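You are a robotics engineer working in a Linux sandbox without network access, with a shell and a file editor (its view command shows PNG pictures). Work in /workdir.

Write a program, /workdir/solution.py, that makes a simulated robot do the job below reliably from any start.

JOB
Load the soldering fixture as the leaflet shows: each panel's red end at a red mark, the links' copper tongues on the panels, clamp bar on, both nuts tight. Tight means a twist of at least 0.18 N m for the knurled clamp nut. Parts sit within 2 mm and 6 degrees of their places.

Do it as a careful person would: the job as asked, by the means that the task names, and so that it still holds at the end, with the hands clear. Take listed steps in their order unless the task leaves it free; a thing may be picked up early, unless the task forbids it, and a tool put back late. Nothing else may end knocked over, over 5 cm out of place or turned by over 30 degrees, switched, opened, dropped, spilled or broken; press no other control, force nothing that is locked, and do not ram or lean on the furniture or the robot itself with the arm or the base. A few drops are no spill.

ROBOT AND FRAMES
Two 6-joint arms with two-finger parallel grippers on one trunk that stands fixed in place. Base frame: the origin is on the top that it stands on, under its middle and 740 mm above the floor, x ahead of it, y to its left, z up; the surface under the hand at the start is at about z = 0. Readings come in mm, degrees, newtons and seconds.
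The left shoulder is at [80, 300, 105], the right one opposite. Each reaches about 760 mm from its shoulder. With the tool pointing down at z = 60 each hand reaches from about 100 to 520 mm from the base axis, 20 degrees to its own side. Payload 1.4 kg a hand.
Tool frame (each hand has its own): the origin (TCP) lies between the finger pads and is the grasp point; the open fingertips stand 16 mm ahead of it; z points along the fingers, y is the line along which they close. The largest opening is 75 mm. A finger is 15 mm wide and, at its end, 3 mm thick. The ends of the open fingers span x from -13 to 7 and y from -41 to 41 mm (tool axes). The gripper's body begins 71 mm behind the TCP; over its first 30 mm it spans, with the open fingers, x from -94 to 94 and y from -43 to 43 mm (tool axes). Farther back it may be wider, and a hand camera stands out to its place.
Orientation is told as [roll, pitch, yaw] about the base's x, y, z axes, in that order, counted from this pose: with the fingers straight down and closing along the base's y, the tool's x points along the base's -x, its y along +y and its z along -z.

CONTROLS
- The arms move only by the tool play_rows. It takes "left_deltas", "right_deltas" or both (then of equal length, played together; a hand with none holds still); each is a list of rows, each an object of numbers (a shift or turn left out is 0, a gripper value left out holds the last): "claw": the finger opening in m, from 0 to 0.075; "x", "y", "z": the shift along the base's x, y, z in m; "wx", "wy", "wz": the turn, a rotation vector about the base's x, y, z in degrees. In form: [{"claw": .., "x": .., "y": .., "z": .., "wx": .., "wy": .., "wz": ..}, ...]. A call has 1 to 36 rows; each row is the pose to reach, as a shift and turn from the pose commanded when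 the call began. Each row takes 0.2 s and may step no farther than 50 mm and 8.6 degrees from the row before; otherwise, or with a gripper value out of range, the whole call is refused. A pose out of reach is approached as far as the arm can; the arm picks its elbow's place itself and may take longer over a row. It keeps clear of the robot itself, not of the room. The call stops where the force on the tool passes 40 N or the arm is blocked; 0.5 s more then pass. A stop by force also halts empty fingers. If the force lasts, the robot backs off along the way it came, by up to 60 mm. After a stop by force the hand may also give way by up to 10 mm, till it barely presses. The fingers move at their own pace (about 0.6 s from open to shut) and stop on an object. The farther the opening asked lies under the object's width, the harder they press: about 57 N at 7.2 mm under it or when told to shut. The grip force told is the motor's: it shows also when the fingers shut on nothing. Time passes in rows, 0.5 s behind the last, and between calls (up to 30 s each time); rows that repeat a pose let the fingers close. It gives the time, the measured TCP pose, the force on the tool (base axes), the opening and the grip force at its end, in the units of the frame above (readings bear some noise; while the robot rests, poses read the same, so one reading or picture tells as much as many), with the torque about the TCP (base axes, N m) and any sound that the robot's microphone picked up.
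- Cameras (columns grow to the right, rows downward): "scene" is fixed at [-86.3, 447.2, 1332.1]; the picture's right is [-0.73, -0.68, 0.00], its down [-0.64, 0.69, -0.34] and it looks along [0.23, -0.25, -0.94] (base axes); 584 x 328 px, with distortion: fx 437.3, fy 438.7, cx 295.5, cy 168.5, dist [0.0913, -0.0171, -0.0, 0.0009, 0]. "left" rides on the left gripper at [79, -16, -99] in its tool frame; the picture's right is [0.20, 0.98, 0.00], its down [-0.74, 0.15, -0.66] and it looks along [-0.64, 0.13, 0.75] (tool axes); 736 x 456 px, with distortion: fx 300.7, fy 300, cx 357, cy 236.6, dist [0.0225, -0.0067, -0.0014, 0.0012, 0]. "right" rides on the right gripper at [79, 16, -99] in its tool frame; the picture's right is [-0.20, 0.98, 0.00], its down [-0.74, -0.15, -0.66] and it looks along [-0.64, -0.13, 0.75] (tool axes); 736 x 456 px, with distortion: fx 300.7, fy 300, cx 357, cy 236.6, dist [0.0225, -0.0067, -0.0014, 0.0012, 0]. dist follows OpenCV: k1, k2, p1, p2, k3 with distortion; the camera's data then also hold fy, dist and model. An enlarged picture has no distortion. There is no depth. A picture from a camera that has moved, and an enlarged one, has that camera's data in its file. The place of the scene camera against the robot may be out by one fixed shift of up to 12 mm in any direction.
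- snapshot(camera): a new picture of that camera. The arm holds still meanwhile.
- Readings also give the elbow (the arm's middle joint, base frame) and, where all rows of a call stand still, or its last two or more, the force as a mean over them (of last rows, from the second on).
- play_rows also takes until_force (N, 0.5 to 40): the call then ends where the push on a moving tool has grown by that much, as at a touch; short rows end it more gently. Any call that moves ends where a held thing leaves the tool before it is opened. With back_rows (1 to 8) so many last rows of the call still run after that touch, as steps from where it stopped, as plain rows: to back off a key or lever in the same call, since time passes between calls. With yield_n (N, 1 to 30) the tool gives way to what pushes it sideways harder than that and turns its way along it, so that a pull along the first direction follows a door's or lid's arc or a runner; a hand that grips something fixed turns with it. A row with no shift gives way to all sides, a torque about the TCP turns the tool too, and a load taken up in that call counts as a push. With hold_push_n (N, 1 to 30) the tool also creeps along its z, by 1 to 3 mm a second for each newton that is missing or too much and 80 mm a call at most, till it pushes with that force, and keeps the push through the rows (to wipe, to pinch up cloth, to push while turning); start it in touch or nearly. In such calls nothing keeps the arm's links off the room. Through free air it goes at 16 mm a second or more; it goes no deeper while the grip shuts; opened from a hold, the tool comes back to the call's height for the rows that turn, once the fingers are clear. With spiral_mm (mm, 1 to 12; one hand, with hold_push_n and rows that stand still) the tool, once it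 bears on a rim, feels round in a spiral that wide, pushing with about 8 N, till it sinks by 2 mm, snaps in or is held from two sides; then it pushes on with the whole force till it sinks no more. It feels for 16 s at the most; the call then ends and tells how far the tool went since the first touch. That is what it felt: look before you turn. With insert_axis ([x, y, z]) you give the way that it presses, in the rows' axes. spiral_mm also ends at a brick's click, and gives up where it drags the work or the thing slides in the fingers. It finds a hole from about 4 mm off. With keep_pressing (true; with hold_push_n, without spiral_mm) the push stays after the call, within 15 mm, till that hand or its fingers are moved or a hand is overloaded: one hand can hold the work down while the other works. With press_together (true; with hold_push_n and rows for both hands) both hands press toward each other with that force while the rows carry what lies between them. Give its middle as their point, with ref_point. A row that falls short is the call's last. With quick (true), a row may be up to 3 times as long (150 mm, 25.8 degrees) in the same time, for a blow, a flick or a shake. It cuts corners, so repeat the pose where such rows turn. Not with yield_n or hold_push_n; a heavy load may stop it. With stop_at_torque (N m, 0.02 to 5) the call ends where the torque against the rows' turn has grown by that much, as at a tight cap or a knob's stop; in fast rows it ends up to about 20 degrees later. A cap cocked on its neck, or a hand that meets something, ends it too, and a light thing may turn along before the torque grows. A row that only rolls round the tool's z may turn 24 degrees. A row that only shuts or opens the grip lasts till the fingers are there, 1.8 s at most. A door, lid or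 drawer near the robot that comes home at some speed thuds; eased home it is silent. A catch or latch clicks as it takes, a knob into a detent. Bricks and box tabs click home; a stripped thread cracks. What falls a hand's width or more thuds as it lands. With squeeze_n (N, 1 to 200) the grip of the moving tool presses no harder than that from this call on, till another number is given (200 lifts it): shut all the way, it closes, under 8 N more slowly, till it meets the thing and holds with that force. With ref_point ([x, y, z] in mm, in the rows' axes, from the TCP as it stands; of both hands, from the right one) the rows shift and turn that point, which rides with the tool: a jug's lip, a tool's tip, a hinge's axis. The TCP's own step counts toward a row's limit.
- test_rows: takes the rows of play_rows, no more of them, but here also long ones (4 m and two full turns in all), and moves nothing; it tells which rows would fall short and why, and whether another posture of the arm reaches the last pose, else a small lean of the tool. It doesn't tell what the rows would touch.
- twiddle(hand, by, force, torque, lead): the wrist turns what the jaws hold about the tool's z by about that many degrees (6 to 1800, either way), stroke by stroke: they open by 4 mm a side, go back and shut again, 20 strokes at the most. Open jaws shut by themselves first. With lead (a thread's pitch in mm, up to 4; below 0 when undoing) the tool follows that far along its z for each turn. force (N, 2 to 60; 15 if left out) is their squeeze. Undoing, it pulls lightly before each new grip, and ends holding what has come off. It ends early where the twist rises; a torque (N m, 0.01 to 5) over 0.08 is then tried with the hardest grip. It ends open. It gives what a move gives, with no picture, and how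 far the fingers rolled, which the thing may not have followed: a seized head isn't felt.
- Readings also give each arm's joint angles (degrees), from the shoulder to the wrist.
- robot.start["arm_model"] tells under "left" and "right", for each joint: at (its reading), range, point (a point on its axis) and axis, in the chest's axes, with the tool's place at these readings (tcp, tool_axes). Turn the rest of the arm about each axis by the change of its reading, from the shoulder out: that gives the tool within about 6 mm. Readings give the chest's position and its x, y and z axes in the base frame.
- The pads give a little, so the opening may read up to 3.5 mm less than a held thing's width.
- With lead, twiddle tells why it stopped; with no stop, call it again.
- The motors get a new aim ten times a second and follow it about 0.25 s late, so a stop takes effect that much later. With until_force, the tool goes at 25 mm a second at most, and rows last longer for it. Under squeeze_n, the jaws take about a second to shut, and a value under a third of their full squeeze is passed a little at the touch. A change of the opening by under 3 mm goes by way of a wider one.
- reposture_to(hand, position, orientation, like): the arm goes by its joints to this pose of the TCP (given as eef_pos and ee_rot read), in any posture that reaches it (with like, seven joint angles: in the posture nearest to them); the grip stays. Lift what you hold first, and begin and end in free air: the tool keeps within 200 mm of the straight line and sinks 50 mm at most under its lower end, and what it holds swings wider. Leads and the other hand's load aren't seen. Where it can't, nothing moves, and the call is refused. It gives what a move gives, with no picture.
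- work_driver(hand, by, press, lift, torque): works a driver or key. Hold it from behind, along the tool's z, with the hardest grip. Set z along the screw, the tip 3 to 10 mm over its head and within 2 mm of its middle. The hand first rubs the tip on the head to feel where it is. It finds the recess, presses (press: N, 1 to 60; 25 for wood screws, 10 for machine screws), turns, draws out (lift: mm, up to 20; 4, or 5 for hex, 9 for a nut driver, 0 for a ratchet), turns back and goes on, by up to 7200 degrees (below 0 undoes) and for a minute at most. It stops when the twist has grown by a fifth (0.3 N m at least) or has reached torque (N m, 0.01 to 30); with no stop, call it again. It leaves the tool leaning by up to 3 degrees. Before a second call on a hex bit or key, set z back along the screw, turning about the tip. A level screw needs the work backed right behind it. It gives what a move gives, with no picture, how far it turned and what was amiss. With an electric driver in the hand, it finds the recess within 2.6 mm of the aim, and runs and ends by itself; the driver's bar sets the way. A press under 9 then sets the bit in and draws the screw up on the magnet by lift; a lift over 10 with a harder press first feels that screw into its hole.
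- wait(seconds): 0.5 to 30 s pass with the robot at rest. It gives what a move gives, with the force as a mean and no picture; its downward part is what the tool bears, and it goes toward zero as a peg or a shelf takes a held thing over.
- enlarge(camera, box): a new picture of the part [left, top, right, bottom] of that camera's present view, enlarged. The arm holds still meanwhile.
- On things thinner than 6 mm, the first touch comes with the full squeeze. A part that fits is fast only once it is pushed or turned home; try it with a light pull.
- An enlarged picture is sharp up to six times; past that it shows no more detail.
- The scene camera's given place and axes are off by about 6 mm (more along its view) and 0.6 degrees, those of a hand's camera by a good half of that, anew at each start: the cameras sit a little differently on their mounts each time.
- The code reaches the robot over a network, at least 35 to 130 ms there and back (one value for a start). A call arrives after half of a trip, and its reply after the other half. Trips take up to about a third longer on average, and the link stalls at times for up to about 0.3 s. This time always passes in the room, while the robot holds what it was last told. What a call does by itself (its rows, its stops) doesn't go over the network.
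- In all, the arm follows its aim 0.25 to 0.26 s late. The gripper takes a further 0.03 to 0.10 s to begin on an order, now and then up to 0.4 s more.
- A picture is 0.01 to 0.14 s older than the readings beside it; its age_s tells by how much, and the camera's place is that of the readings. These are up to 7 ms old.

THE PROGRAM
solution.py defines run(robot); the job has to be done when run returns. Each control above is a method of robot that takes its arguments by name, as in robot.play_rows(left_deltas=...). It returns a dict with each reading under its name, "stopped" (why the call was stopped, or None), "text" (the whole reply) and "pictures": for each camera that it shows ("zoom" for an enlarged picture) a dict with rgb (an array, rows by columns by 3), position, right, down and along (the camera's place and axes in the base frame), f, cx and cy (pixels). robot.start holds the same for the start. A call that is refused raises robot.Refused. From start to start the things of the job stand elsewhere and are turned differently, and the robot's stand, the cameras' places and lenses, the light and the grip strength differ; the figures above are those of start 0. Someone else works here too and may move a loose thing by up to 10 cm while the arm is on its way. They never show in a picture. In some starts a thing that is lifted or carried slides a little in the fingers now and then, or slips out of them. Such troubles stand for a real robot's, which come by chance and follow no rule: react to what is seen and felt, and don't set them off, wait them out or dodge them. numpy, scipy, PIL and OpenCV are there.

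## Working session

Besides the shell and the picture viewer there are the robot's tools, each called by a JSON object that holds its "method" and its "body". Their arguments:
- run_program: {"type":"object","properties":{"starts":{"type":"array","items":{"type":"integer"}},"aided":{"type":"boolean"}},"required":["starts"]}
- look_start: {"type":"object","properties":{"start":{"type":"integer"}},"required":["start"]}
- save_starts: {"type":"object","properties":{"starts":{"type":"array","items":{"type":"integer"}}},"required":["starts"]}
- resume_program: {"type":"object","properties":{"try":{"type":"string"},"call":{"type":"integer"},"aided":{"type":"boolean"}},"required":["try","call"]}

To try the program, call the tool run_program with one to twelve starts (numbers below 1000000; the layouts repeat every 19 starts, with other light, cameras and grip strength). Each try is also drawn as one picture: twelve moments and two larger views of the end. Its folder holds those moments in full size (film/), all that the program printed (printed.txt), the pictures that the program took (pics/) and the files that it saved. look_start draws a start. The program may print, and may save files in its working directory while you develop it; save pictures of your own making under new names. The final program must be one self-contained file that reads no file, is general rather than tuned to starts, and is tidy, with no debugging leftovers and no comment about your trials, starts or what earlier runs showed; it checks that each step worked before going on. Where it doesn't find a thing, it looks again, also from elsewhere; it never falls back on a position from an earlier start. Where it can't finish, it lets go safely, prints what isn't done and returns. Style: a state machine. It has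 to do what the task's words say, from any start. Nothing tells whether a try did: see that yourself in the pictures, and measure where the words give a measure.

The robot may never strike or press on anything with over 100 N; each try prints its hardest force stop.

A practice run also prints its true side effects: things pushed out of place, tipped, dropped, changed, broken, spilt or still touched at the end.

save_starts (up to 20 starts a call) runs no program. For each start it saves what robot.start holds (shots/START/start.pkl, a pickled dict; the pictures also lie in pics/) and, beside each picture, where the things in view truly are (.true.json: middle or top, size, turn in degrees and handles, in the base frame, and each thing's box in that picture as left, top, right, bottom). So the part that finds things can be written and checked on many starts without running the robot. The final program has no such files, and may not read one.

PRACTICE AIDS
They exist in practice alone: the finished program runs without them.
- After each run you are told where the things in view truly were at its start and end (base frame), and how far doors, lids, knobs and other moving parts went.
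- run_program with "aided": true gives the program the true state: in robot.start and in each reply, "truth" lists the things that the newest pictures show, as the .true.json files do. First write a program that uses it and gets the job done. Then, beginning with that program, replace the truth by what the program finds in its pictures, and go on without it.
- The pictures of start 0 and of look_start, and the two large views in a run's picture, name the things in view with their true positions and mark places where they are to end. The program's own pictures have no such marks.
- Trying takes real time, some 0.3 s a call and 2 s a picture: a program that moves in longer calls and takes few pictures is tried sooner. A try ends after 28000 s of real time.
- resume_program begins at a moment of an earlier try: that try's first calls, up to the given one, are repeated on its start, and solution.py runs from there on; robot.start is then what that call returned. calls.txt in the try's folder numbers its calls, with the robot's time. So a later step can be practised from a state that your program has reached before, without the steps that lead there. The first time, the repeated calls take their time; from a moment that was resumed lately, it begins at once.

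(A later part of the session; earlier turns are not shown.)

```bash
cd /workdir && cat src/g_bench.py src/c_things.py src/e_kin.py
```

```text
# ----------------------------------------------------------------------------------------------
# What is known of the bench: the fixture, its places, the loose parts and the free table.
# ----------------------------------------------------------------------------------------------

GRID = 10.0
TABLE_CELLS = np.moveaxis(np.mgrid[0:560:GRID, -820:820:GRID, 0:1], 0, -1)[:, :, 0]


@dataclasses.dataclass(eq=False)
class Place:
    name: str
    kind: Kind
    pose: np.ndarray     # in the fixture's frame
    filled: bool = False
    screwing_arm: Arm = None     # once its nut is on the thread
    play: np.ndarray = dataclasses.field(default_factory=shift)     # how its part sits in it
    setbacks: int = 0

    def home(self, fixture, part):
        """Of the poses in which a part fills this place, the one nearest to the part's own."""
        if self.kind is NUTS:
            return fixture @ self.pose @ turn(z=yaw_of(inverse(fixture) @ part))
        return min((fixture @ self.pose @ turn(z=twin) for twin in self.kind.twins),
                   key=lambda pose: length(difference(pose, part)))

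    def error(self, fixture, part):
        return difference(inverse(self.home(fixture, part)) @ part, np.eye(4))

    def offset(self, fixture, part):
        """How far a part's ends or holes are to the side of where they belong."""
        error = self.error(fixture, part)
        return length(error[:2]) + self.kind.span * math.radians(abs(error[5]))

    def holds(self, fixture, part, slack=0.0):
        error = self.error(fixture, part)
        return length(error[:2]) < 1.7 + slack and -4 < error[2] < 1.6 + slack and length(error[3:]) < 3 + slack


@dataclasses.dataclass(eq=False)
class Part:
    kind: Kind
    pose: np.ndarray     # in the base frame
    merit: float = 0.0
    rim: np.ndarray = ()     # points of the tray's rim close by
    jammed: bool = False     # on that rim


def leaflet_places():
    """The places in the leaflet's order; a panel's +x end is red, a link's tongues point along +y."""
    places = [Place(f"panel {i + 1}", PANELS, shift(0, NEST_Y[i], PAD_TOP) @ turn(z=90 - 90 * MARK_SIDE[i]))
              for i in (0, 2, 4, 1, 3)]
    places += [Place(f"link between panels {i + 1} and {i + 2}", LINKS,
                     shift(-MARK_SIDE[i] * PIN_X, NEST_Y[i] - 29, PLATE_TOP) @ turn(z=-90 * MARK_SIDE[i]))
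               for i in (0, 2, 1, 3)]
    places.append(Place("clamp bar", BARS, shift(z=BAR_SEAT) @ turn(z=90)))
    return places + [Place(f"nut beside panel {n}", NUTS, shift(0, y, NUT_SEAT))
                     for n, y in ((1, STUD_Y), (5, -STUD_Y))]


class Bench:
    def __init__(self):
        self.calibration = Calibration()
        self.places = leaflet_places()
        self.parts = []
        self.assembly = FIXTURE
        self.bare = np.zeros(TABLE_CELLS.shape[:2], bool)

    @property
    def fixture(self):
        return self.calibration.fixture()

    def loose(self, kind):
        return [part for part in self.parts if part.kind is kind]

    def open_places(self, kind):
        return [place for place in self.places if place.kind is kind and not place.filled]

    def lacks(self, kind):
        return len(self.loose(kind)) < len(self.open_places(kind))

    def forget(self, part):
        self.parts = [other for other in self.parts if other is not part and self.open_places(other.kind)]

    def shape_with(self, places):
        """One shape of the fixture and the parts in these places, to be recognised as a whole."""
        solids = fixture_solids([place.pose[1, 3] for place in places if place.kind is PANELS])
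        for place in places:
            for corners, material in place.kind.shape.solids:
                look = STEEL if place.kind in (BARS, NUTS) else SHADED if material == DARK else material
                solids.append((apply(place.pose @ place.play, corners), look))
        return Shape(solids)

    def update_assembly(self):
        self.assembly = self.shape_with([place for place in self.places if place.filled])

    def sight_fixture(self, arm, view, others=(), learn=True):
        """The fixture's pose as this view has it; the sighting also refines the calibration."""
        for span in (7.5, 25):
            fit = locate(view, self.assembly, [self.fixture], (8, 8, 8, 1.5, 1.5, 1.5), others, span)
            trace("fixture", view, fit, self.fixture)
            if good(fit, 0.62, 60):
                if learn and good(fit, 0.8, 150):
                    self.calibration.add(arm, inverse(arm.mount @ fit.pose))
                    view.pose = arm.pose @ arm.mount
                return view.pose @ fit.pose
        raise Setback("the fixture is not seen where it should be")

    def shows_filled(self, view, fixture, place):
        """Whether a view from some way off shows a part in this place."""
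        rest = self.shape_with([other for other in self.places if other.filled and other is not place])
        fit = locate(view, place.kind.shape, [fixture @ place.pose], (0.7, 0.7, 0.7, 1, 1, 1), [(rest, fixture)])
        trace("  inspect " + place.name, view, fit, fixture @ place.pose)
        return good(fit, 0.75, 20) and place.holds(fixture, fit.world, slack=0.4)

    def scan(self, view):
        """Notes the loose parts and the bare table that a view shows; gives the parts seen."""
        pixels = view.pixels(TABLE_CELLS)
        near = np.linalg.norm(TABLE_CELLS - place_of(view.pose), axis=2) < 2.2 * view.pose[2, 3]
        paint = np.where(view.inside(pixels, 6) & near, paint_of(view.colours(pixels)), NOTHING)
        self.bare = (self.bare | (paint == MAT)) & ~np.isin(paint, (RED, WOOD, BLUE, CELL))
        seen = []
        for kind in KINDS:
            filled = [place for place in self.places if place.kind is kind and (place.filled or place.screwing_arm)]
            for fit in kind.find(view, [part.pose for part in self.loose(kind)]) if self.open_places(kind) else ():
                if all(length(place.error(self.fixture, fit.world)[:2]) > 15 for place in filled):
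                    seen.append(self.note(kind, fit, view))
                    trace("  seen " + kind.name, view, fit)
        return seen

    def note(self, kind, fit, view):
        same = [part for part in self.loose(kind)
                if kind is BARS or length(difference(part.pose, fit.world)[:2]) < max(kind.width, 20)]
        part = same[0] if same else Part(kind, fit.world, -math.inf)
        self.parts = [other for other in self.parts if other not in same] + [part]
        if fit.merit > 0.8 * part.merit or fit.merit > 30 and length(difference(part.pose, fit.world)[:2]) > 12:
            part.pose, part.merit = fit.world, fit.merit
            part.rim = tray_rim(view, fit.world)
        return part

    def clearance(self, points, but):
        """How far these points stay from the fixture, its load and the loose parts."""
        things = [(self.assembly, self.fixture)]
        things += [(part.kind.shape, part.pose) for part in self.parts if part is not but]
        return min(shape.distance(apply(inverse(pose), points)) for shape, pose in things)

    def on_fixture(self, part):
        return bool(np.all(np.abs(apply(inverse(self.fixture), place_of(part.pose))[:2]) < (75, 190)))

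    def is_bare(self, points):
        cells = np.clip(np.round((points - TABLE_CELLS[0, 0])[:, :2] / GRID), 0, np.array(self.bare.shape) - 1)
        return self.bare[tuple(cells.astype(int).T)]

    def has_room(self, part, pose):
        """Whether a long part could lie so, on bare mat from end to end."""
        points = apply(pose, [(x, 0, 5) for x in np.linspace(-part.kind.radius, part.kind.radius, 25)])
        return self.is_bare(points).all() and self.clearance(points, part) > 20

    def free_spots(self, radius, but):
        """Points of the table with bare mat all round."""
        room = cv2.distanceTransform(np.pad(self.bare, 1).astype(np.uint8), cv2.DIST_L2, 5)[1:-1, 1:-1] * GRID
        spots = TABLE_CELLS[::2, ::2][room[::2, ::2] > radius]
        return [spot for spot in spots
                if spot[0] < LEAFLET_FOOT and self.clearance(np.array([spot + 5 * UP]), but) > radius]


def tray_rim(view, pose):
    """Points of the black tray's rim round a part, also where the part hides it."""
    cells = np.moveaxis(np.mgrid[-48:49:2, -48:49:2, 8:9], 0, -1)[:, :, 0] + (*pose[:2, 3], 0)
    pixels = view.pixels(cells)
    paint = paint_of(view.colours(pixels))
    hidden = np.isfinite(cast_all(view.fingers, view.rays(pixels.reshape(-1, 2)))[0]).reshape(paint.shape)
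    hidden |= ~view.inside(pixels, 8)

    def near(mask, size=5):
        return cv2.dilate(mask.astype(np.uint8), np.ones((size, size), np.uint8)) > 0

    dark = near(~near((paint != DARK) | near(hidden)))
    if dark.sum() < 60:
        return np.zeros((0, 3))
    tray = cv2.fillConvexPoly(np.zeros(dark.shape, np.uint8), cv2.convexHull(np.argwhere(dark)[:, ::-1]), 1) > 0
    return cells[tray & near(~tray) & ~near(hidden, 11)]


def tray_follows(before, after, link, lifted):
    """Whether the edge between tray and mat has moved with a link between two views of it."""
    cells = np.moveaxis(np.mgrid[-45:46:1.5, -60:61:1.5, 5:6], 0, -1)[:, :, 0]
    samples, hidden = [], np.zeros(cells.shape[:2], np.uint8)
    for view, tray, held in ((before, link, link), (after, link, lifted), (after, lifted, lifted)):
        pixels = view.pixels(apply(tray, cells))
        depth, _ = cast_all(view.fingers + [(LINK, inverse(view.pose) @ held)], view.rays(pixels.reshape(-1, 2)))
        hidden |= np.isfinite(depth).reshape(hidden.shape) | ~view.inside(pixels)
        samples.append(paint_of(view.colours(pixels)) == MAT)
    shown = cv2.dilate(hidden, np.ones((5, 5), np.uint8)) == 0
    if_resting, if_following = (np.sum((sample != samples[0]) & shown) for sample in samples[1:])
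    trace("follows", if_resting, if_following, shown.sum())
    return bool(if_resting > 1.5 * if_following + 12)
# ----------------------------------------------------------------------------------------------
# The things of the job. Each frame has its origin in the middle of the underside, with z up.
# ----------------------------------------------------------------------------------------------

PLATE_TOP, PAD_TOP, COLLAR_TOP, GUIDE_TOP, STUD_TOP = 12.0, 20.0, 24.5, 26.0, 43.0
BAR_SEAT = PAD_TOP + 3
NUT_SEAT = BAR_SEAT + 12
NEST_Y = (116.0, 58.0, 0.0, -58.0, -116.0)
MARK_SIDE = (-1, 1, -1, 1, -1)
MARKS = np.array([(53.5 * side, y, PLATE_TOP) for side, y in zip(MARK_SIDE, NEST_Y)])
PIN_X, STUD_Y = 39.7, 158.0


def fixture_solids(covered=()):
    """covered: the y of the nests whose pad lies in a panel's shadow."""
    solids = [(box(-66, 66, -184, 184, -1, 0), MAT), (box(-59.8, 59.8, -177.7, 177.7, 0, PLATE_TOP), PLATE)]
    guide = ((0, PLATE_TOP), (3.5, PLATE_TOP), (0, 23.3), (1.8, GUIDE_TOP), (3.5, GUIDE_TOP))
    for (mark_x, y, _) in MARKS:
        solids.append((box(mark_x - 4, mark_x + 4, y - 16, y + 16, PLATE_TOP, PLATE_TOP + 0.05), RED))
        solids.append((box(-24.7, 24.7, y - 11.75, y + 11.75, PLATE_TOP, PAD_TOP - 0.3),
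                       SHADED if y in covered else DARK))
        for a, b in itertools.product((-1, 1), repeat=2):
            beside = [(21 * a + w, y + b * (18.5 + u), z) for w in (-3.5, 3.5) for u, z in guide]
            at_end = [(a * (29.5 + u), y + 12.5 * b + w, z) for w in (-3.5, 3.5) for u, z in guide]
            solids += [(np.array(beside), DARK), (np.array(at_end), DARK)]
    for y in (-STUD_Y, STUD_Y):
        solids.append((cylinder(0, y, 9, PLATE_TOP, COLLAR_TOP, 12), STEEL))
        solids.append((cylinder(0, y, 3, COLLAR_TOP, STUD_TOP, 8), STEEL))
    return solids


def hole(x, radius, z):
    return cylinder(x, 0, radius, z, z + 0.02, 10), HOLE


@functools.lru_cache(maxsize=64)
def finger_shape(opening):
    """Both fingers in the tool's frame, from sections of z, front x, back x, inner y, outer y."""
    sections = ((16, 4.7, -4.1, 0, 2.15), (14.5, 6.6, -6.3, 0, 2.4), (4, 5.9, -16.2, 0, 4.85),
                (-10, 5.8, -29.3, 0.9, 7.3), (-26, 5.6, -43.8, 1.9, 14.1), (-40, 5.6, -60.7, 3.9, 20))
    solids = [(box(-75, 5, -60, 60, -90, -62), PALM)]
    for side in (-1, 1):
        rings = [[(x, side * (opening / 2 + y), z) for x in (front, back) for y in (inner, outer)]
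                 for z, front, back, inner, outer in sections]
        solids += [(np.array(lower + upper), FINGER) for lower, upper in zip(rings, rings[1:])]
        solids.append((box(-90, 7, side * opening / 2, side * (opening / 2 + 32), -75, -40), PALM))
    return Shape(solids)


FIXTURE = Shape(fixture_solids())
PANEL = Shape([(box(-28.65, 28.65, -17.85, 17.85, -0.1, 3), DARK), (box(21.8, 28.65, -17.85, 17.85, 3, 3.02), RED),
               (box(-21.45, 21.8, -15.95, 15.95, 3, 3.02), CELL),
               (box(23.1, 27.55, -2.9, 2.9, 3, 3.04), COPPER), (box(-27.55, -23.1, -2.9, 2.9, 3, 3.04), COPPER)])
LINK = Shape([(box(-35.6, 35.6, -6, 6, 0, 22), WOOD), hole(-18, 2.4, 22), hole(18, 2.4, 22),
              (box(-31.4, 31.4, 6, 6.5, 11.7, 18.5), STRIP),
              (box(26.4, 31.4, 6, 16.8, 11.7, 12.2), COPPER), (box(-31.4, -26.4, 6, 16.8, 11.7, 12.2), COPPER)])
BAR = Shape([(box(-171.8, 171.8, -9.9, 9.9, 2.2, 12), BLUE)])
# Seen from nearly straight above, the bar's glossy sides mirror their surroundings, and only its top is blue.
BAR_FROM_ABOVE = Shape([(np.vstack([box(-171.8, 171.8, -9.9, 9.9, 11.9, 12), box(-171.8, 171.8, -8, 8, 2.2, 3)]), BLUE)])
NUT = Shape([(np.vstack([cylinder(0, 0, 13.7, 5.9, 14.1), cylinder(0, 0, 12.95, 6, 15)]), RED),
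             (cylinder(0, 0, 6.5, 0, 6, 12), STEEL), hole(0, 3.25, 15)])
# ----------------------------------------------------------------------------------------------
# Kinematics, from the robot's own arm model.
# ----------------------------------------------------------------------------------------------

class Linkage:
    """An arm's six angles: swing, upper arm, elbow, wrist pitch, wrist side tilt, roll."""

    def __init__(self, model, chest):
        real = [i for i, axis in enumerate(model["axis"]) if any(axis)]
        axes, at, ranges = (np.array(model[key], float)[real] for key in ("axis", "at", "range"))
        points = np.array(model["point"])[real] + chest
        tool = shift(*np.add(model["tcp"], chest)) @ turn(*rotation_vector(np.array(model["tool_axes"]).T))
        wrist = points[5] + axes[5] * np.dot(points[4] - points[5], axes[5])
        self.base = np.array([*points[0, :2], points[1, 2]])
        self.offset, self.upper, self.fore, self.drop = np.linalg.norm(
            np.diff([self.base, *points[1:4], wrist], axis=0), axis=1)
        self.wrist = apply(inverse(tool), wrist)
        angles = self.angles(tool)
        swung = turn(z=angles[0])[:3, :3]
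        signs = np.sign(np.sum(axes * swung.T[[2, 1, 1, 1, 0, 2]], axis=1))
        self.limits = np.sort(angles[:, None] + signs[:, None] * (ranges - at[:, None]), axis=1)
        self.limits[2, 0] = 12.0

    def pose(self, angles):
        swing, upper, elbow, pitch, side, roll = angles
        return (shift(*self.base) @ turn(z=swing) @ shift(x=self.offset) @ turn(y=upper)
                @ shift(z=self.upper) @ turn(y=elbow) @ shift(z=self.fore) @ turn(y=pitch)
                @ shift(z=-self.drop) @ turn(x=side) @ turn(z=roll) @ TOOL_DOWN @ shift(*-self.wrist))

    def angles(self, pose):
        """The angles for a tool pose; out of reach, the elbow comes out straight."""
        x, y, z = apply(pose, self.wrist) - self.base
        swing = math.atan2(y, x)
        hand = turn(z=-math.degrees(swing)) @ pose @ TOOL_DOWN
        pitch, roll = math.atan2(hand[0, 2], hand[2, 2]), math.atan2(hand[1, 0], hand[1, 1])
        side = -math.atan2(hand[1, 2], math.hypot(hand[1, 0], hand[1, 1]))
        out = math.hypot(x, y) - self.offset + self.drop * math.sin(pitch)
        up = z + self.drop * math.cos(pitch)
        bend = (out ** 2 + up ** 2 - self.upper ** 2 - self.fore ** 2) / (2 * self.upper * self.fore)
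        elbow = math.acos(min(max(bend, -1.0), 1.0))
        upper = math.atan2(out, up) - math.atan2(self.fore * math.sin(elbow),
                                                 self.upper + self.fore * math.cos(elbow))
        return np.degrees([swing, upper, elbow, pitch - upper - elbow, side, roll])

    def margin(self, angles):
        """How many degrees the joint nearest to its end has left."""
        return float(min((angles - self.limits[:, 0]).min(), (self.limits[:, 1] - angles).min()))

    def path(self, start, end, shares):
        """Tool poses on the way between two, with the wrist swinging round the arm's base."""
        def polar(pose):
            angles, wrist = self.angles(pose), apply(pose, self.wrist) - self.base
            return np.array([angles[0], length(wrist[:2]), wrist[2], angles[1:4].sum(), *angles[4:]])

        return [shift(*self.base) @ turn(z=swing) @ shift(x=out, z=up) @ turn(y=pitch) @ turn(x=side)
                @ turn(z=roll) @ TOOL_DOWN @ shift(*-self.wrist)
                for swing, out, up, pitch, side, roll
                in polar(start) + np.outer(shares, polar(end) - polar(start))]


class Calibration:
    """The fixture's place and both arms' errors, fitted to the hands' sightings of the fixture.

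    An arm's values: six joint offsets, two sags, and a shift and a tilt of its foot.
    """

    ARM_DOUBT = (0.7, 0.6, 0.6, 2.5, 2.5, 3.5, 0.5, 0.3, 20, 20, 20, 0.3, 1.0)
    SIGHTING_DOUBT = np.array([1.0, 1.0, 1.0, 0.25, 0.25, 0.25])
    START_DOUBT = 1.8     # of the TCP's read place in the pose that the arm starts in
    SLOTS = {"left": slice(3, 16), "right": slice(16, 29)}

    def __init__(self):
        self.doubt = np.array((30, 30, 6) + 2 * self.ARM_DOUBT)
        self.prior, self.values = np.zeros((2, len(self.doubt)))
        self.clues, self.slopes, self.postures = [], [], []

    def begin(self, fixture, arms):
        self.prior[:3] = self.values[:3] = *fixture[:2, 3], yaw_of(fixture)
        for arm in arms:
            self.solve(functools.partial(self.start_misses, arm))

    def fixture(self, values=None):
        x, y, yaw = (self.values if values is None else values)[:3]
        return shift(x, y) @ turn(z=yaw)

    def foot(self, arm, values):
        return moved(np.eye(4), np.r_[values[self.SLOTS[arm.side]][8:], 0])

    def errors(self, arm, angles, values):
        """True minus read joint angles: a fixed part, and a sag that grows with the arm's reach."""
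        own = values[self.SLOTS[arm.side]]
        upper, fore = np.sin(np.radians([angles[1], angles[1] + angles[2]]))
        return own[:6] + [0, own[6] * (upper + fore - 1.2), own[7] * (fore - 0.9), 0, 0, 0]

    def true_pose(self, arm, read_pose, values=None):
        values, angles = self.values if values is None else values, arm.linkage.angles(read_pose)
        return self.foot(arm, values) @ arm.linkage.pose(angles + self.errors(arm, angles, values))

    def read_angles(self, arm, true_pose):
        angles = arm.linkage.angles(inverse(self.foot(arm, self.values)) @ true_pose)
        return angles - self.errors(arm, angles, self.values)

    def start_misses(self, arm, values):
        return difference(arm.start_pose, self.true_pose(arm, arm.start_pose, values))[:3] / self.START_DOUBT

    def sighting_misses(self, arm, read_pose, tool_on_fixture, values):
        seen = self.fixture(values) @ tool_on_fixture
        return difference(seen, self.true_pose(arm, read_pose, values)) / self.SIGHTING_DOUBT

    def add(self, arm, tool_on_fixture):
        angles = arm.linkage.angles(arm.read_pose)
        if not any(other is arm and np.abs(old - angles).max() < 8 for other, old in self.postures):
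            self.postures.append((arm, angles))
            self.solve(functools.partial(self.sighting_misses, arm, arm.read_pose, tool_on_fixture))
            trace("calib", arm.side, self.clues[-1](self.values), self.values[:3], self.values[self.SLOTS[arm.side]])

    def solve(self, clue):
        """Fits the values anew with one more clue: a function of them that should give zeros."""
        steps = np.eye(len(self.values)) / 10
        self.clues.append(clue)
        self.slopes.append(10 * np.transpose([clue(self.values + step) for step in steps] - clue(self.values)))
        jacobian = np.vstack(self.slopes + [np.diag(1 / self.doubt)])
        for _ in range(4):
            misses = [known(self.values) for known in self.clues] + [(self.values - self.prior) / self.doubt]
            self.values = self.values - np.linalg.lstsq(jacobian, np.concatenate(misses), rcond=None)[0]
```

```bash
cd /workdir && cat src/d_find.py src/a_geom.py; cat rec.py
```

```text
# ----------------------------------------------------------------------------------------------
# Finding things in a view.
# ----------------------------------------------------------------------------------------------

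WORK_AREA = np.array([(20.0, -820.0), (560.0, 820.0)])


def locate(view, shape, guesses, doubt, others=(), span=0.0, finalists=3):
    """The best fit of a shape near any of the guesses; fit.world is its pose in the base frame.

    others: (shape, pose) of what may hide it or lie behind it. span: how far round to search.
    """
    to_camera = inverse(view.pose)
    if shape is BAR and guesses:
        _, aside, above = apply(inverse(guesses[0]), place_of(view.pose))
        shape = BAR_FROM_ABOVE if abs(aside) < 8 + 0.19 * above else BAR
    others = view.fingers + [(other, to_camera @ pose) for other, pose in others]
    steps = np.linspace(-span, span, 2 * round(span / 2.5) + 1)
    shifts = np.array(list(itertools.product(steps, steps, [0.0]))) @ to_camera[:3, :3].T
    starts = []
    for guess in guesses:
        guess = to_camera @ guess
        outline = Outline(view, shape, guess, others, spacing=9)
        if len(outline) >= 6:
            scale = view.f / np.median(apply(guess, outline.points)[:, 2])
            for rank, (offset, merit) in enumerate(outline.best_shifts(view, guess, shifts, max(1.5 * scale, 1.5))):
                starts.append((rank, -merit, scale, guess, shift(*offset) @ guess))
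    fits = []
    for rank, _, scale, guess, start in sorted(starts, key=lambda entry: entry[:2])[:finalists]:
        if rank and any(fit.share > 0.88 for fit in fits):
            break
        reaches = [round(max(mm * scale, least)) for mm, least in ((4, 6), (2, 4), (1, 3), (0, 3))]
        fit = Fit(view, shape, guess, doubt, others, reaches, start, spacing=np.clip(2.5 * scale, 3, 7))
        fit.world = view.pose @ fit.pose
        fits.append(fit)
    return max(fits, key=lambda fit: fit.merit, default=None)


def good(fit, share=0.7, count=25):
    return fit is not None and fit.share >= share and fit.count >= count


def patch_outlines(view, material, height):
    """The outlines of the patches of a material's colour in the work area, as they would lie at that height."""
    mask = (view.paint == material).astype(np.uint8)
    gap = max(3, round(view.f / 70))
    mask = cv2.morphologyEx(mask, cv2.MORPH_CLOSE, np.ones((gap, gap), np.uint8))
    mask = cv2.morphologyEx(mask, cv2.MORPH_OPEN, np.ones((2, 2), np.uint8))
    for contour in cv2.findContours(mask, cv2.RETR_EXTERNAL, cv2.CHAIN_APPROX_SIMPLE)[0]:
        points = view.ground(contour[:, 0], height)[:, :2].astype(np.float32)
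        middle = cv2.minAreaRect(points)[0]
        if cv2.contourArea(contour) > 20 and np.all((WORK_AREA[0] < middle) & (middle < WORK_AREA[1])):
            yield points


def rectangle_round(points):
    (x, y), (long, short), yaw = cv2.minAreaRect(points)
    return shift(x, y) @ turn(z=yaw if long > short else yaw + 90), max(long, short), min(long, short)


def patches(view, material, height):
    """The same patches, as (pose, length, width)."""
    return map(rectangle_round, patch_outlines(view, material, height))


def find_fixture(view, angle_doubt, near=None):
    """Fits the fixture where red marks lie as its own do: near a known pose, or else wholly in view."""
    spots = np.array([place_of(pose)[:2] for pose, long, short in patches(view, RED, PLATE_TOP)
                      if 22 < long < 44 and short < 16])
    guesses = []
    for (a, b), (m, n) in itertools.product(itertools.combinations(spots, 2),
                                            itertools.permutations(MARKS[:, :2], 2)):
        if abs(length(b - a) / length(n - m) - 1) < 0.1:
            yaw = math.degrees(math.atan2(*(b - a)[::-1]) - math.atan2(*(n - m)[::-1]))
            guess = shift(*(a + b) / 2) @ turn(z=yaw) @ shift(*-(m + n) / 2)
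            if all(length(difference(guess, other)) > 8 for other in guesses):
                guesses.append(guess)
    if near is not None:
        guesses = [near] + [guess for guess in guesses if length(difference(guess, near)) < 55]
    fit = locate(view, FIXTURE, guesses, (15, 15, 12, angle_doubt, angle_doubt, 4), span=10, finalists=6)
    if good(fit, 0.8, 200) and (near is not None or view.inside(view.pixels(apply(fit.world, MARKS)), 10).all()):
        return fit
    return None


def panel_guesses(view):
    for pose, long, short in patches(view, CELL, 14):
        if 25 < long < 62 and 15 < short < 46:
            yield [pose @ turn(z=yaw) @ shift(z=11) for yaw in (0, 90, 180, 270)]
    for pose, long, short in patches(view, RED, 14):
        if 26 < long < 46 and short < 14:
            yield [pose @ turn(z=yaw) @ shift(x=-25.5, z=11) for yaw in (90, 270)]


def link_guesses(view):
    for outline in patch_outlines(view, WOOD, 14):
        pose, long, short = rectangle_round(outline)
        if 45 < long < 125 and 7 < short < 60:
            yield [pose @ turn(z=yaw + skew) @ shift(z=3) for yaw in (0, 180) for skew in (-9, 0, 9)]
        if 125 < long + short < 280:     # links that touch: one may lie along each straight side
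            corners = cv2.approxPolyDP(outline, 3.0, True)[:, 0]
            for a, b in zip(corners, np.roll(corners, 1, axis=0)):
                if length(b - a) > 45:
                    side = shift(*(a + b) / 2, 3) @ turn(z=math.degrees(math.atan2(*(b - a)[::-1])))
                    yield [side @ shift(end * (length(b - a) / 2 - 36), inward) @ turn(z=yaw)
                           for end in (-1, 1) for inward in (-8, 8) for yaw in (0, 180)]


def bar_guesses(view):
    for height in (0, BAR_SEAT):
        for pose, long, short in patches(view, BLUE, height + 8):
            if 90 < long < 420 and 14 < short < 60:
                yield [pose @ shift(end * (long / 2 - 174), 0, height) for end in (-1, 1)]


def nut_guesses(view):
    slants = [np.eye(4)] + [turn(*25 * np.array([math.cos(a), math.sin(a)])) for a in np.arange(6) * np.pi / 3]
    for pose, long, short in patches(view, RED, 12):
        if 22 < long < 70 and 18 < short < 40:
            for x in (0,) if long < 44 else (15 - long / 2, 0, long / 2 - 15):
                yield [shift(*apply(pose, (x, 0, 13))) @ slant @ shift(z=-10) for slant in slants]


@dataclasses.dataclass(eq=False)
class Kind:
    """A sort of part: how it looks, how it is held and how it goes into its place."""
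    name: str
    shape: Shape
    guesses: object      # gives, for a view, lists of poses at which one may lie
    doubt: tuple         # how far off such a guess may be
    width: float         # between the fingers
    opening: float       # of the fingers as they come down round it
    tip_height: float    # of the fingertips over its underside, in the grip
    leans: tuple         # at which the hand may hold it
    asides: tuple        # how far from its middle
    squeeze: float
    entry: float         # how far over its seat it first meets a guide, pin or stud
    drop: float          # how far it may be left to slide down by itself, if the hand gets no lower
    span: float          # from its middle to what has to line up with the fixture
    tolerance: float     # how well it has to be lined up before it is lowered
    twins: tuple         # turns about z after which it is the same

    @property
    def height(self):
        return self.shape.corners[:, 2].max()

    @property
    def radius(self):
        return np.linalg.norm(self.shape.corners[:, :2], axis=1).max()

    def either_way(self, pose):
        """The pose, and the one turned end for end if that is a different one."""
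        return [pose] if 180 in self.twins else [pose, pose @ turn(z=180)]

    def find(self, view, expected=()):
        """The fits of all that the view shows, found by their colour or at the expected poses."""
        fits = [locate(view, self.shape, guesses, self.doubt, span=10, finalists=4)
                for guesses in itertools.chain(self.guesses(view), ([pose] for pose in expected))]
        fits += [locate(view, self.shape, self.either_way(fit.world)[1:], self.doubt) for fit in fits if good(fit, 0.5)]
        found = []
        for fit in sorted(filter(good, fits), key=lambda fit: -fit.merit):
            distinct = all(length(difference(fit.world, other.world)[:2]) > 12 and self is not BARS for other in found)
            if distinct and fit.merit > 15 and fit.spread[:2].max() < 7.5:
                found.append(fit)
        return found


PANELS = Kind("panel", PANEL, panel_guesses, doubt=(10, 10, 8, 3, 3, 10),
              width=36, opening=50, tip_height=-2.5, leans=(0, -14, 14, -23, 23), asides=(0,), squeeze=25,
              entry=GUIDE_TOP - PAD_TOP, drop=3.8, span=25, tolerance=1.3, twins=(0,))
LINKS = Kind("link", LINK, link_guesses, doubt=(10, 10, 8, 3, 3, 10),
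             width=12, opening=28, tip_height=11, leans=(0, -14, 14, 28), asides=(0, -14, 14), squeeze=40,
             entry=GUIDE_TOP - PLATE_TOP, drop=5, span=18, tolerance=0.9, twins=(0,))
BARS = Kind("clamp bar", BAR, bar_guesses, doubt=(10, 10, 2, 1, 1, 10),
            width=20, opening=36, tip_height=3, leans=(0, -14, 14), asides=(0,), squeeze=200,
            entry=STUD_TOP - COLLAR_TOP, drop=4, span=STUD_Y, tolerance=1.1, twins=(0, 180))
NUTS = Kind("nut", NUT, nut_guesses, doubt=(10, 10, 8, 10, 10, 10),
            width=27.5, opening=43, tip_height=5, leans=(0, 14, 25), asides=(0,), squeeze=30,
            entry=8, drop=1.3, span=0, tolerance=0.7, twins=tuple(range(0, 360, 15)))
KINDS = PANELS, LINKS, BARS, NUTS
import contextlib
import dataclasses
import enum
import functools
import itertools
import math
import re

import cv2
import numpy as np
from scipy.optimize import linear_sum_assignment
from scipy.spatial import ConvexHull
from scipy.spatial.transform import Rotation

# ----------------------------------------------------------------------------------------------
# Geometry. Poses are 4 x 4 matrices in mm; angles are in degrees.
# ----------------------------------------------------------------------------------------------

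UP = np.array([0.0, 0.0, 1.0])
TOOL_DOWN = np.diag([-1.0, 1.0, -1.0, 1.0])


def shift(x=0.0, y=0.0, z=0.0):
    pose = np.eye(4)
    pose[:3, 3] = x, y, z
    return pose


def turn(x=0.0, y=0.0, z=0.0):
    pose = np.eye(4)
    pose[:3, :3] = cv2.Rodrigues(np.radians(np.array([x, y, z], float)))[0]
    return pose


def inverse(pose):
    result = np.eye(4)
    result[:3, :3] = pose[:3, :3].T
    result[:3, 3] = -pose[:3, :3].T @ pose[:3, 3]
    return result


def apply(pose, points):
    return np.asarray(points, float) @ pose[:3, :3].T + pose[:3, 3]


def place_of(pose):
    return pose[:3, 3].copy()


def at_height(pose, height):
    return shift(z=height - pose[2, 3]) @ pose


def rotation_vector(matrix):
    return Rotation.from_matrix(matrix[:3, :3]).as_rotvec(degrees=True)


def difference(goal, pose):
    """The shift and the turn, in the parent's axes, that take pose to goal."""
    return np.r_[goal[:3, 3] - pose[:3, 3], rotation_vector(goal[:3, :3] @ pose[:3, :3].T)]


def moved(pose, step):
    """The pose after a shift and a turn about its own origin, both in the parent's axes."""
    result = turn(*step[3:]) @ pose
    result[:3, 3] = pose[:3, 3] + step[:3]
    return result


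def steps_along(start, poses):
    """Each pose's difference from the start, with the turn counted on past half a circle."""
    steps = [np.zeros(6)]
    for pose in poses:
        step = difference(pose, start)
        other_way = np.r_[step[:3], step[3:] - 360 * unit(step[3:])]
        steps.append(min(step, other_way, key=lambda option: length(option - steps[-1])))
    return steps[1:]


def yaw_of(pose):
    return math.degrees(math.atan2(pose[1, 0] - pose[0, 1], pose[0, 0] + pose[1, 1]))


def tilt_of(pose):
    return math.degrees(math.acos(np.clip(pose[2, 2], -1, 1)))


def level(pose, height):
    return shift(*pose[:2, 3], height) @ turn(z=yaw_of(pose))


def wrapped(angle):
    return (angle + 180.0) % 360.0 - 180.0


def length(vector):
    return float(np.linalg.norm(vector))


def unit(vectors):
    return vectors / np.maximum(np.linalg.norm(vectors, axis=-1, keepdims=True), 1e-12)
# ---- development recorder ----
import pickle as _pickle, time as _time, os as _os
class _Rec:
    def __init__(s,robot):
        s._r=robot; s.start=robot.start; s.Refused=robot.Refused; s.log=[]; s.n=0
    def __getattr__(s,name):
        def f(**k):
            s.n+=1
            o=getattr(s._r,name)(**k)
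            o2=dict(o); o2['pictures']={c:{**p,'rgb':cv2.imencode('.png',p['rgb'])[1]} for c,p in o.get('pictures',{}).items()}
            s.log.append([name,{},k,o2,[]])
            if o.get('stopped'): trace('  stopped',name,o['stopped'])
            for line in o.get('text','').splitlines():
                if 'sound' in line.lower() or 'heard' in line.lower(): trace('  SOUND',line[:200])
            return o
        return f
_look=Arm.look
def _look2(self,*a,**k):
    v=_look(self,*a,**k); v.n=len(self.robot.log)-1
    self.robot.log[-1][1].update(pose=v.pose,mount=self.mount,opening=self.opening,side=self.side); return v
Arm.look=_look2
_locate=locate
_SH={'FIXTURE':FIXTURE,'PANEL':PANEL,'LINK':LINK,'BAR':BAR,'NUT':NUT}
def _nm(sh): return next((k for k,v in _SH.items() if v is sh),sh.solids)
def locate(view,shape,guesses,doubt,others=(),*a,**k):
    f=_locate(view,shape,guesses,doubt,others,*a,**k)
    if f is not None: f.args=(_nm(shape),guesses,doubt,[(_nm(s),p) for s,p in others],a,k)
    return f
def _p(T): return '(%.1f %.1f %.1f y%.1f t%.1f)'%(*T[:3,3],yaw_of(T),tilt_of(T))
_CK={}
def trace(tag,*a):
    if tag=='reach' and not a[0]: return
    if tag=='STATE':
        job,state=a; b=job.bench; c=b.calibration; a=(state.name,)
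        if state.name in ('CHOOSE','CARRY','LOOSEN','SEAT','TIGHTEN','INSPECT'):
            class P(_pickle.Pickler):
                def persistent_id(s,o):
                    if o is REC: return 'REC'
                    if isinstance(o,Kind): return 'K%d'%KINDS.index(o)
                    if isinstance(o,(View,Shape)): return 'V'
                    if isinstance(o,type) and globals().get(o.__name__) is o: return 'C'+o.__name__
            import io; f=io.BytesIO(); P(f).dump(job); _CK[REC.n]=(state.name,f.getvalue())
        if _CFG.get('stop') and eval(_CFG['stop'],globals(),dict(job=job,state=state,filled=sum(p.filled for p in b.places))): raise _Stop()
    out=[]
    if a and isinstance(a[0],View):
        v,fit=a[:2]
        if hasattr(v,'n') and fit is not None: REC.log[v.n][4].append((tag,fit.pose,getattr(fit,'args',None),v.pose))
        out.append('v%d'%getattr(v,'n',-1)); a=a[1:]
    for x in a:
        if isinstance(x,Fit): out.append('%s sh%.2f n%d m%.0f'%(_p(x.world) if hasattr(x,'world') else '',x.share,x.count,x.merit))
        elif isinstance(x,Plan): out.append('%s %s->%s lean%.0f %s c%.0f'%(x.arm.side,_p(x.part.pose),_p(x.goal),tilt_of(x.grasp@TOOL_DOWN),x.direct,x.cost))
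        elif isinstance(x,np.ndarray) and x.shape==(4,4):
            out.append('d'+str(difference(inverse(x)@a[0].world,np.eye(4)).round(1)) if isinstance(a[0],Fit) else _p(x))
        elif isinstance(x,np.ndarray): out.append(str(x.round(1)))
        elif isinstance(x,float): out.append('%.2f'%x)
        else: out.append(str(x))
    _TR.write('%d %s %s\n'%(REC.n,tag,' '.join(' '.join(out).split()))); _TR.flush()
_print=print
def print(*a): _print(*a); trace('PRINT',*a)
class _Stop(BaseException): pass
_run=run
def run(robot):
    global REC,_TR,_CFG
    np.set_printoptions(precision=2,suppress=True,linewidth=200)
    REC=_Rec(robot); t=_time.time(); _TR=open('trace.txt','w'); _CFG=globals().get('CFG',{})
    try:
        if _CFG.get('resume'):
            class U(_pickle.Unpickler):
                def persistent_load(s,i): return REC if i=='REC' else KINDS[int(i[1:])] if i[0]=='K' else None if i=='V' else globals()[i[1:]]
            import io; opts=[]
            for d,n in (_CFG['resume'] if isinstance(_CFG['resume'],list) else [_CFG['resume']]):
                state,blob=_pickle.load(open(f'/workdir/runs/{d}/ck.pkl','rb'))[n]; job=U(io.BytesIO(blob)).load()
                opts.append((sum(length(np.subtract(job.arm.readings[k],robot.start[k])) for k in ('left_eef_pos','right_eef_pos')),d,n,state,job))
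            _,d,n,state,job=min(opts,key=lambda o:o[0])
            st=_pickle.load(open(f'/workdir/runs/{d}/start.pkl','rb')); REC.start=st; REC.n=n
            for p in job.bench.places: p.play=getattr(p,'play',np.eye(4))
            job.bench.update_assembly()
            for arm in job.arms: arm.lens=View(st['pictures'][arm.side])
            globals().get('test',lambda job,state: job.run(state))(job,State[state])
        else: _run(REC)
    except _Stop: pass
    finally:
        _pickle.dump((REC.start,REC.log),open('log.pkl','wb')); _pickle.dump(REC.start,open('start.pkl','wb')); _pickle.dump(_CK,open('ck.pkl','wb'))
        print('real s',round(_time.time()-t),'cpu',round(_time.process_time()),'calls',REC.n)
```

```bash
cd /workdir && cat ed.py tr.sh sb.sh; grep -n "STATE\|PRINT\|plan " runs/052_start44/trace.txt | sed -n '60,200p' | cut -c1-170 | grep -v "STATE \(CHOOSE\|APPROACH\|GRASP\|CARRY\|VERIFY\)"
```

```text
def sub(p,a,b):
    p='/workdir/src/'+p if '/' not in p and p[1]=='_' and p[0] in 'abcdefghi' else p
    s=open(p).read(); assert s.count(a)==1,(p,s.count(a),a); open(p,'w').write(s.replace(a,b))
def between(p,a,b,new):
    p='/workdir/src/'+p.split('/')[-1]
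    s=open(p).read(); i=s.index(a); j=s.index(b,i) if b else len(s); open(p,'w').write(s[:i]+new+s[j:])
#!/bin/bash
# tr.sh run from to [grep] [width]
awk -v a=$2 -v b=$3 '$1>=a && $1<=b' runs/$1/trace.txt | grep "${4:-.}" | cut -c1-${5:-150}
#!/bin/bash
# sb.sh run [lines] : what led to each setback
for d in runs/$1*; do echo "== $d"; grep -v "  seen\|^[0-9]* fixture\|  inspect\|calib\|STATE" $d/trace.txt | grep -B${2:-2} "Setback\|no longer\|not found" | cut -c1-170; done
357:458 STATE SEAT
381:494 plan link between panels 3 and 4 left (212.2 10.7 3.5 y-172.2 t1.8)->(301.9 178.3 12.0 y90.0 t0.0) lean0 True c11
394:513 STATE SEAT
483:571 PRINT Setback with the link between panels 3 and 4: the part does not go into its place.
484:571 STATE RECOVER
486:574 STATE SET_DOWN
490:585 plan link between panels 3 and 4 left (380.0 0.0 0.0 y90.0 t0.0)->(301.9 178.4 12.0 y90.0 t0.0) lean0 True c1
502:599 STATE SEAT
519:621 plan link between panels 2 and 3 left (151.0 -205.9 8.4 y-95.3 t3.3)->(222.5 236.3 12.0 y-90.0 t0.0) lean14 True c18
535:636 STATE SEAT
553:646 plan link between panels 4 and 5 right (228.0 -202.8 9.2 y94.1 t1.2)->(222.6 120.4 12.0 y-90.0 t0.0) lean14 True c24
563:660 STATE SEAT
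601:684 STATE INSPECT
614:689 plan clamp bar left (352.6 235.0 -0.7 y84.6 t0.3)->(261.9 208.1 23.0 y90.0 t0.0) lean0 True c7
623:698 STATE SEAT
674:728 plan nut beside panel 1 left (283.6 -136.5 8.1 y-1.7 t1.9)->(261.9 366.1 35.0 y-30.0 t0.0) lean0 True c3
683:740 STATE SEAT
763:792 PRINT Setback with the nut beside panel 1: the part does not go into its place.
764:792 STATE RECOVER
766:795 STATE SET_DOWN
770:801 plan nut beside panel 1 left (260.0 420.0 0.0 y0.0 t0.0)->(261.9 366.3 35.0 y-30.0 t0.0) lean0 True c4
779:811 STATE SEAT
802:824 STATE TIGHTEN
872:923 plan nut beside panel 5 right (380.8 -146.8 0.3 y-1.0 t2.0)->(262.0 50.2 35.0 y-30.0 t0.0) lean0 True c8
881:933 STATE SEAT
916:954 STATE TIGHTEN
971:1040 STATE INSPECT
987:1043 STATE FINISH
988:1045 PRINT The fixture is loaded and both nuts are tight.
989:1045 PRINT real s 2663 cpu 165 calls 1045
```

```bash
cd /workdir && ./tr.sh 052_start44 513 571 "seat\|push" 130; echo; ./tr.sh 052_start44 740 824 "seat\|push" 130
```

```text
514 seat [-2.9 0.8 26. -0.3 0.8 -0.4] 3.12 [ 1.5 -1.6 2.1]
516 seat [ 0.9 -0.1 15.8 -0.2 0. -0.4] 1.08 [-0.3 -0.2 0.4]
518 seat [ 1.3 0.2 14.6 0.1 -0.2 -0.2] 1.37 [-1.3 -0.1 -0.3]
520 seat [ 1.1 0. 14.8 -0. -0. -0. ] 1.09 [-0.2 2.4 -0.3]
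522 seat [ 0.3 -1.2 17.2 -0.1 -0. 0.2] 1.28 [-0.9 1.3 -0.3]
524 seat [ 0.3 -1.1 17.2 -0.2 0. 0.4] 1.25 [ 2.9 -0.5 -1.5]
526 seat [-0.1 -0.1 16.8 -0.1 -0.1 0.3] 0.25 [ 0. -0.5 0.9]
528 push [-0.2 0.4 7.5 -0. -0.3 -0. ] 6.00 [0. 0.3 1.1]
530 push [-0.6 0.4 5.3 0.1 -0.2 -0.1] -1.50 [ 0. -1.3 5.8]
532 push [-0.7 0.3 5.3 -0.1 -0. -0.1] -3.50 [ 0.4 -3.6 8.2]
534 push [-0.6 0.3 5.4 -0.1 -0.1 -0.1] -5.50 [-0.3 -2.5 8.2]
536 seat [ 1.7 1.6 14.8 0.8 0. 0.1] 2.37 [-0.4 0.1 -1.4]
538 seat [ 1.4 -0.2 17.1 0.3 0.1 0.3] 1.45 [ 0.4 0.1 -0.5]
540 seat [-0.6 -0.8 18.4 -0.4 0.3 -0. ] 0.98 [ 3. -1.1 1.2]
542 push [-0.2 -0.1 8.4 -0.2 0.1 0.2] 6.00 [-1.8 1.1 0. ]
544 push [-0.4 -0.2 5.4 -0. 0.1 -0. ] -1.50 [-0.6 0.9 4.3]
546 push [-0.3 -0.2 5.4 -0.1 -0. -0. ] -3.50 [-0.4 -0.2 6.1]
548 push [-0.3 -0.2 5.4 -0.1 -0.1 -0. ] -5.50 [ 1.2 -0.9 7.2]
550 seat [ 1. 1.8 15.4 0.5 -0.4 -0.1] 2.05 [ 0.2 0.2 -1.2]
552 seat [ 0.2 0.6 16.8 0.2 -0.2 -0.1] 0.64 [ 1.7 -1.2 -0.9]
554 push [-0.9 -2.1 11.3 -0.8 0.3 -0.1] 6.00 [ 3.4 -3.4 2.5]
556 push [-0.9 -2. 11.3 -0.8 0.4 -0. ] 4.00 [ 2.4 -1.6 1.8]
558 push [-0.9 -2. 11.3 -0.7 0.3 -0. ] 2.00 [-1.4 0.5 3.9]
560 seat [ 3.1 3.9 19.1 1.5 -1. 0.1] 5.00 [ 0.2 -0.6 -2.2]
562 seat [-0.3 0.7 18.5 0.5 0. 0. ] 0.76 [ 1.7 -1.7 -0.7]
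564 push [-0.4 0.3 7.8 -0.2 0.5 0. ] 6.00 [ 0.4 -0.9 1.2]
566 push [-0.5 -0.2 5.6 -0.2 0.3 0.2] -1.50 [-3.5 1.1 3.5]
568 push [-0.6 -0.3 5.4 -0.3 0. 0. ] -3.50 [-1.2 1.2 5.1]
570 push [-0.6 -0.2 5.4 -0.3 0.1 0. ] -5.50 [ 0.1 -0.3 6.7]

741 seat [ 0.9 -0.4 11.4 -0.6 1.1 0. ] 0.97 [ 0.2 -0.1 0.6]
743 seat [-1.5 -0.8 9.5 -0.1 0.1 0. ] 1.69 [4.3 0.9 1.2]
745 seat [-1.4 -0.6 9.4 -0.1 -0. 0. ] 1.54 [-1.2 -0.6 0.1]
747 seat [-0. 0.8 10.6 0. -0.1 -0. ] 0.77 [-1.9 0.1 -1.1]
749 push [ 1.5 2.2 8.3 0.3 0.2 -0. ] 4.50 [0.3 1. 2. ]
751 push [ 1.4 2. 8.3 0.7 -0. 0. ] 2.50 [2.8 0.6 4.8]
753 push [ 1.3 2. 8.3 0.9 -0.5 -0. ] 0.50 [-0.9 0.3 4.4]
755 push [ 1.3 1.9 8.2 0.8 -0.6 -0. ] -1.50 [-0.8 0.6 7.9]
757 seat [-5.9 -6. 11.9 -1.5 1.4 0. ] 8.42 [-1.6 -0.5 -1. ]
759 seat [ 0.2 -1.9 11.5 -0.7 -0.3 0. ] 1.94 [-0.9 0.6 0.7]
761 seat [ 0.4 -0.4 11.3 -0.4 -0.3 0. ] 0.52 [0.1 1.1 0.4]
763 push [ 1.4 1.1 8.2 -0. -0.5 -0. ] 4.50 [-0.5 1.5 3.9]
765 push [ 1.4 1.1 8.2 0.4 -0.1 -0. ] 2.50 [1.5 0.7 4.9]
767 push [ 1.4 1.1 8.2 0.5 -0.1 -0. ] 0.50 [1.7 0. 6.7]
769 push [ 1.3 1.1 8.2 0.5 -0. -0. ] -1.50 [ 1. -0.4 9.3]
771 seat [-4.5 -3.6 10.1 -1. 0.8 0. ] 5.73 [-0.9 -0.3 -1.3]
773 seat [-2.5 -1.5 11.4 -0.6 0.5 0. ] 2.88 [-2.7 0.4 -2.5]
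775 seat [-0.1 1.1 11.3 -0.1 0.2 -0. ] 1.15 [3.7 1.5 1.2]
777 push [ 0.7 1.9 8.4 0.4 -0.1 -0. ] 4.50 [2.1 1. 4.5]
779 push [ 0.7 1.9 8.4 0.6 -0. 0. ] 2.50 [0.2 1.5 5.5]
781 push [0.7 1.8 8.4 0.6 0. 0. ] 0.50 [0. 0.9 7.3]
783 push [0.7 1.8 8.4 0.6 0.1 0. ] -1.50 [ 0.9 -0.1 8.7]
785 seat [-2. -7.2 10.6 -1.7 0.3 -0. ] 7.44 [-1.4 0. -1.4]
787 seat [ 0.3 -2.7 11.3 -0.8 0. -0. ] 2.76 [-1.9 -0.8 -0.2]
789 seat [ 1.6 1.2 11.1 -0.3 -0.4 -0. ] 1.95 [-1.3 -1. -0.5]
791 seat [-1.1 2.3 10.4 0.3 0.1 0. ] 2.55 [4.1 1. 1.3]
812 seat [-0. 2.9 19.3 -0.1 -1.2 -0. ] 2.92 [ 1.5 -0.4 0.3]
814 seat [ 0.2 -2.2 12.4 0.1 -1.2 0. ] 2.23 [-0.6 1. 1.2]
816 seat [-0.5 -1.5 9.5 0.1 -0.7 -0. ] 1.63 [-1.3 -0.4 -0.6]
818 seat [ 0.8 2. 9.8 0.1 -0.3 0. ] 2.13 [-0.3 1. -2. ]
820 seat [-0. 0.5 10.4 -0. 0. 0. ] 0.53 [ 0.8 0.4 -0.5]
822 push [-0.4 -0.3 7.5 0.2 -0.2 -0. ] 4.50 [-0.2 1. 1. ]
824 push [-0.3 -0.5 6.2 -0.1 -0.5 0. ] 2.50 [-0.2 1.4 2.4]
```

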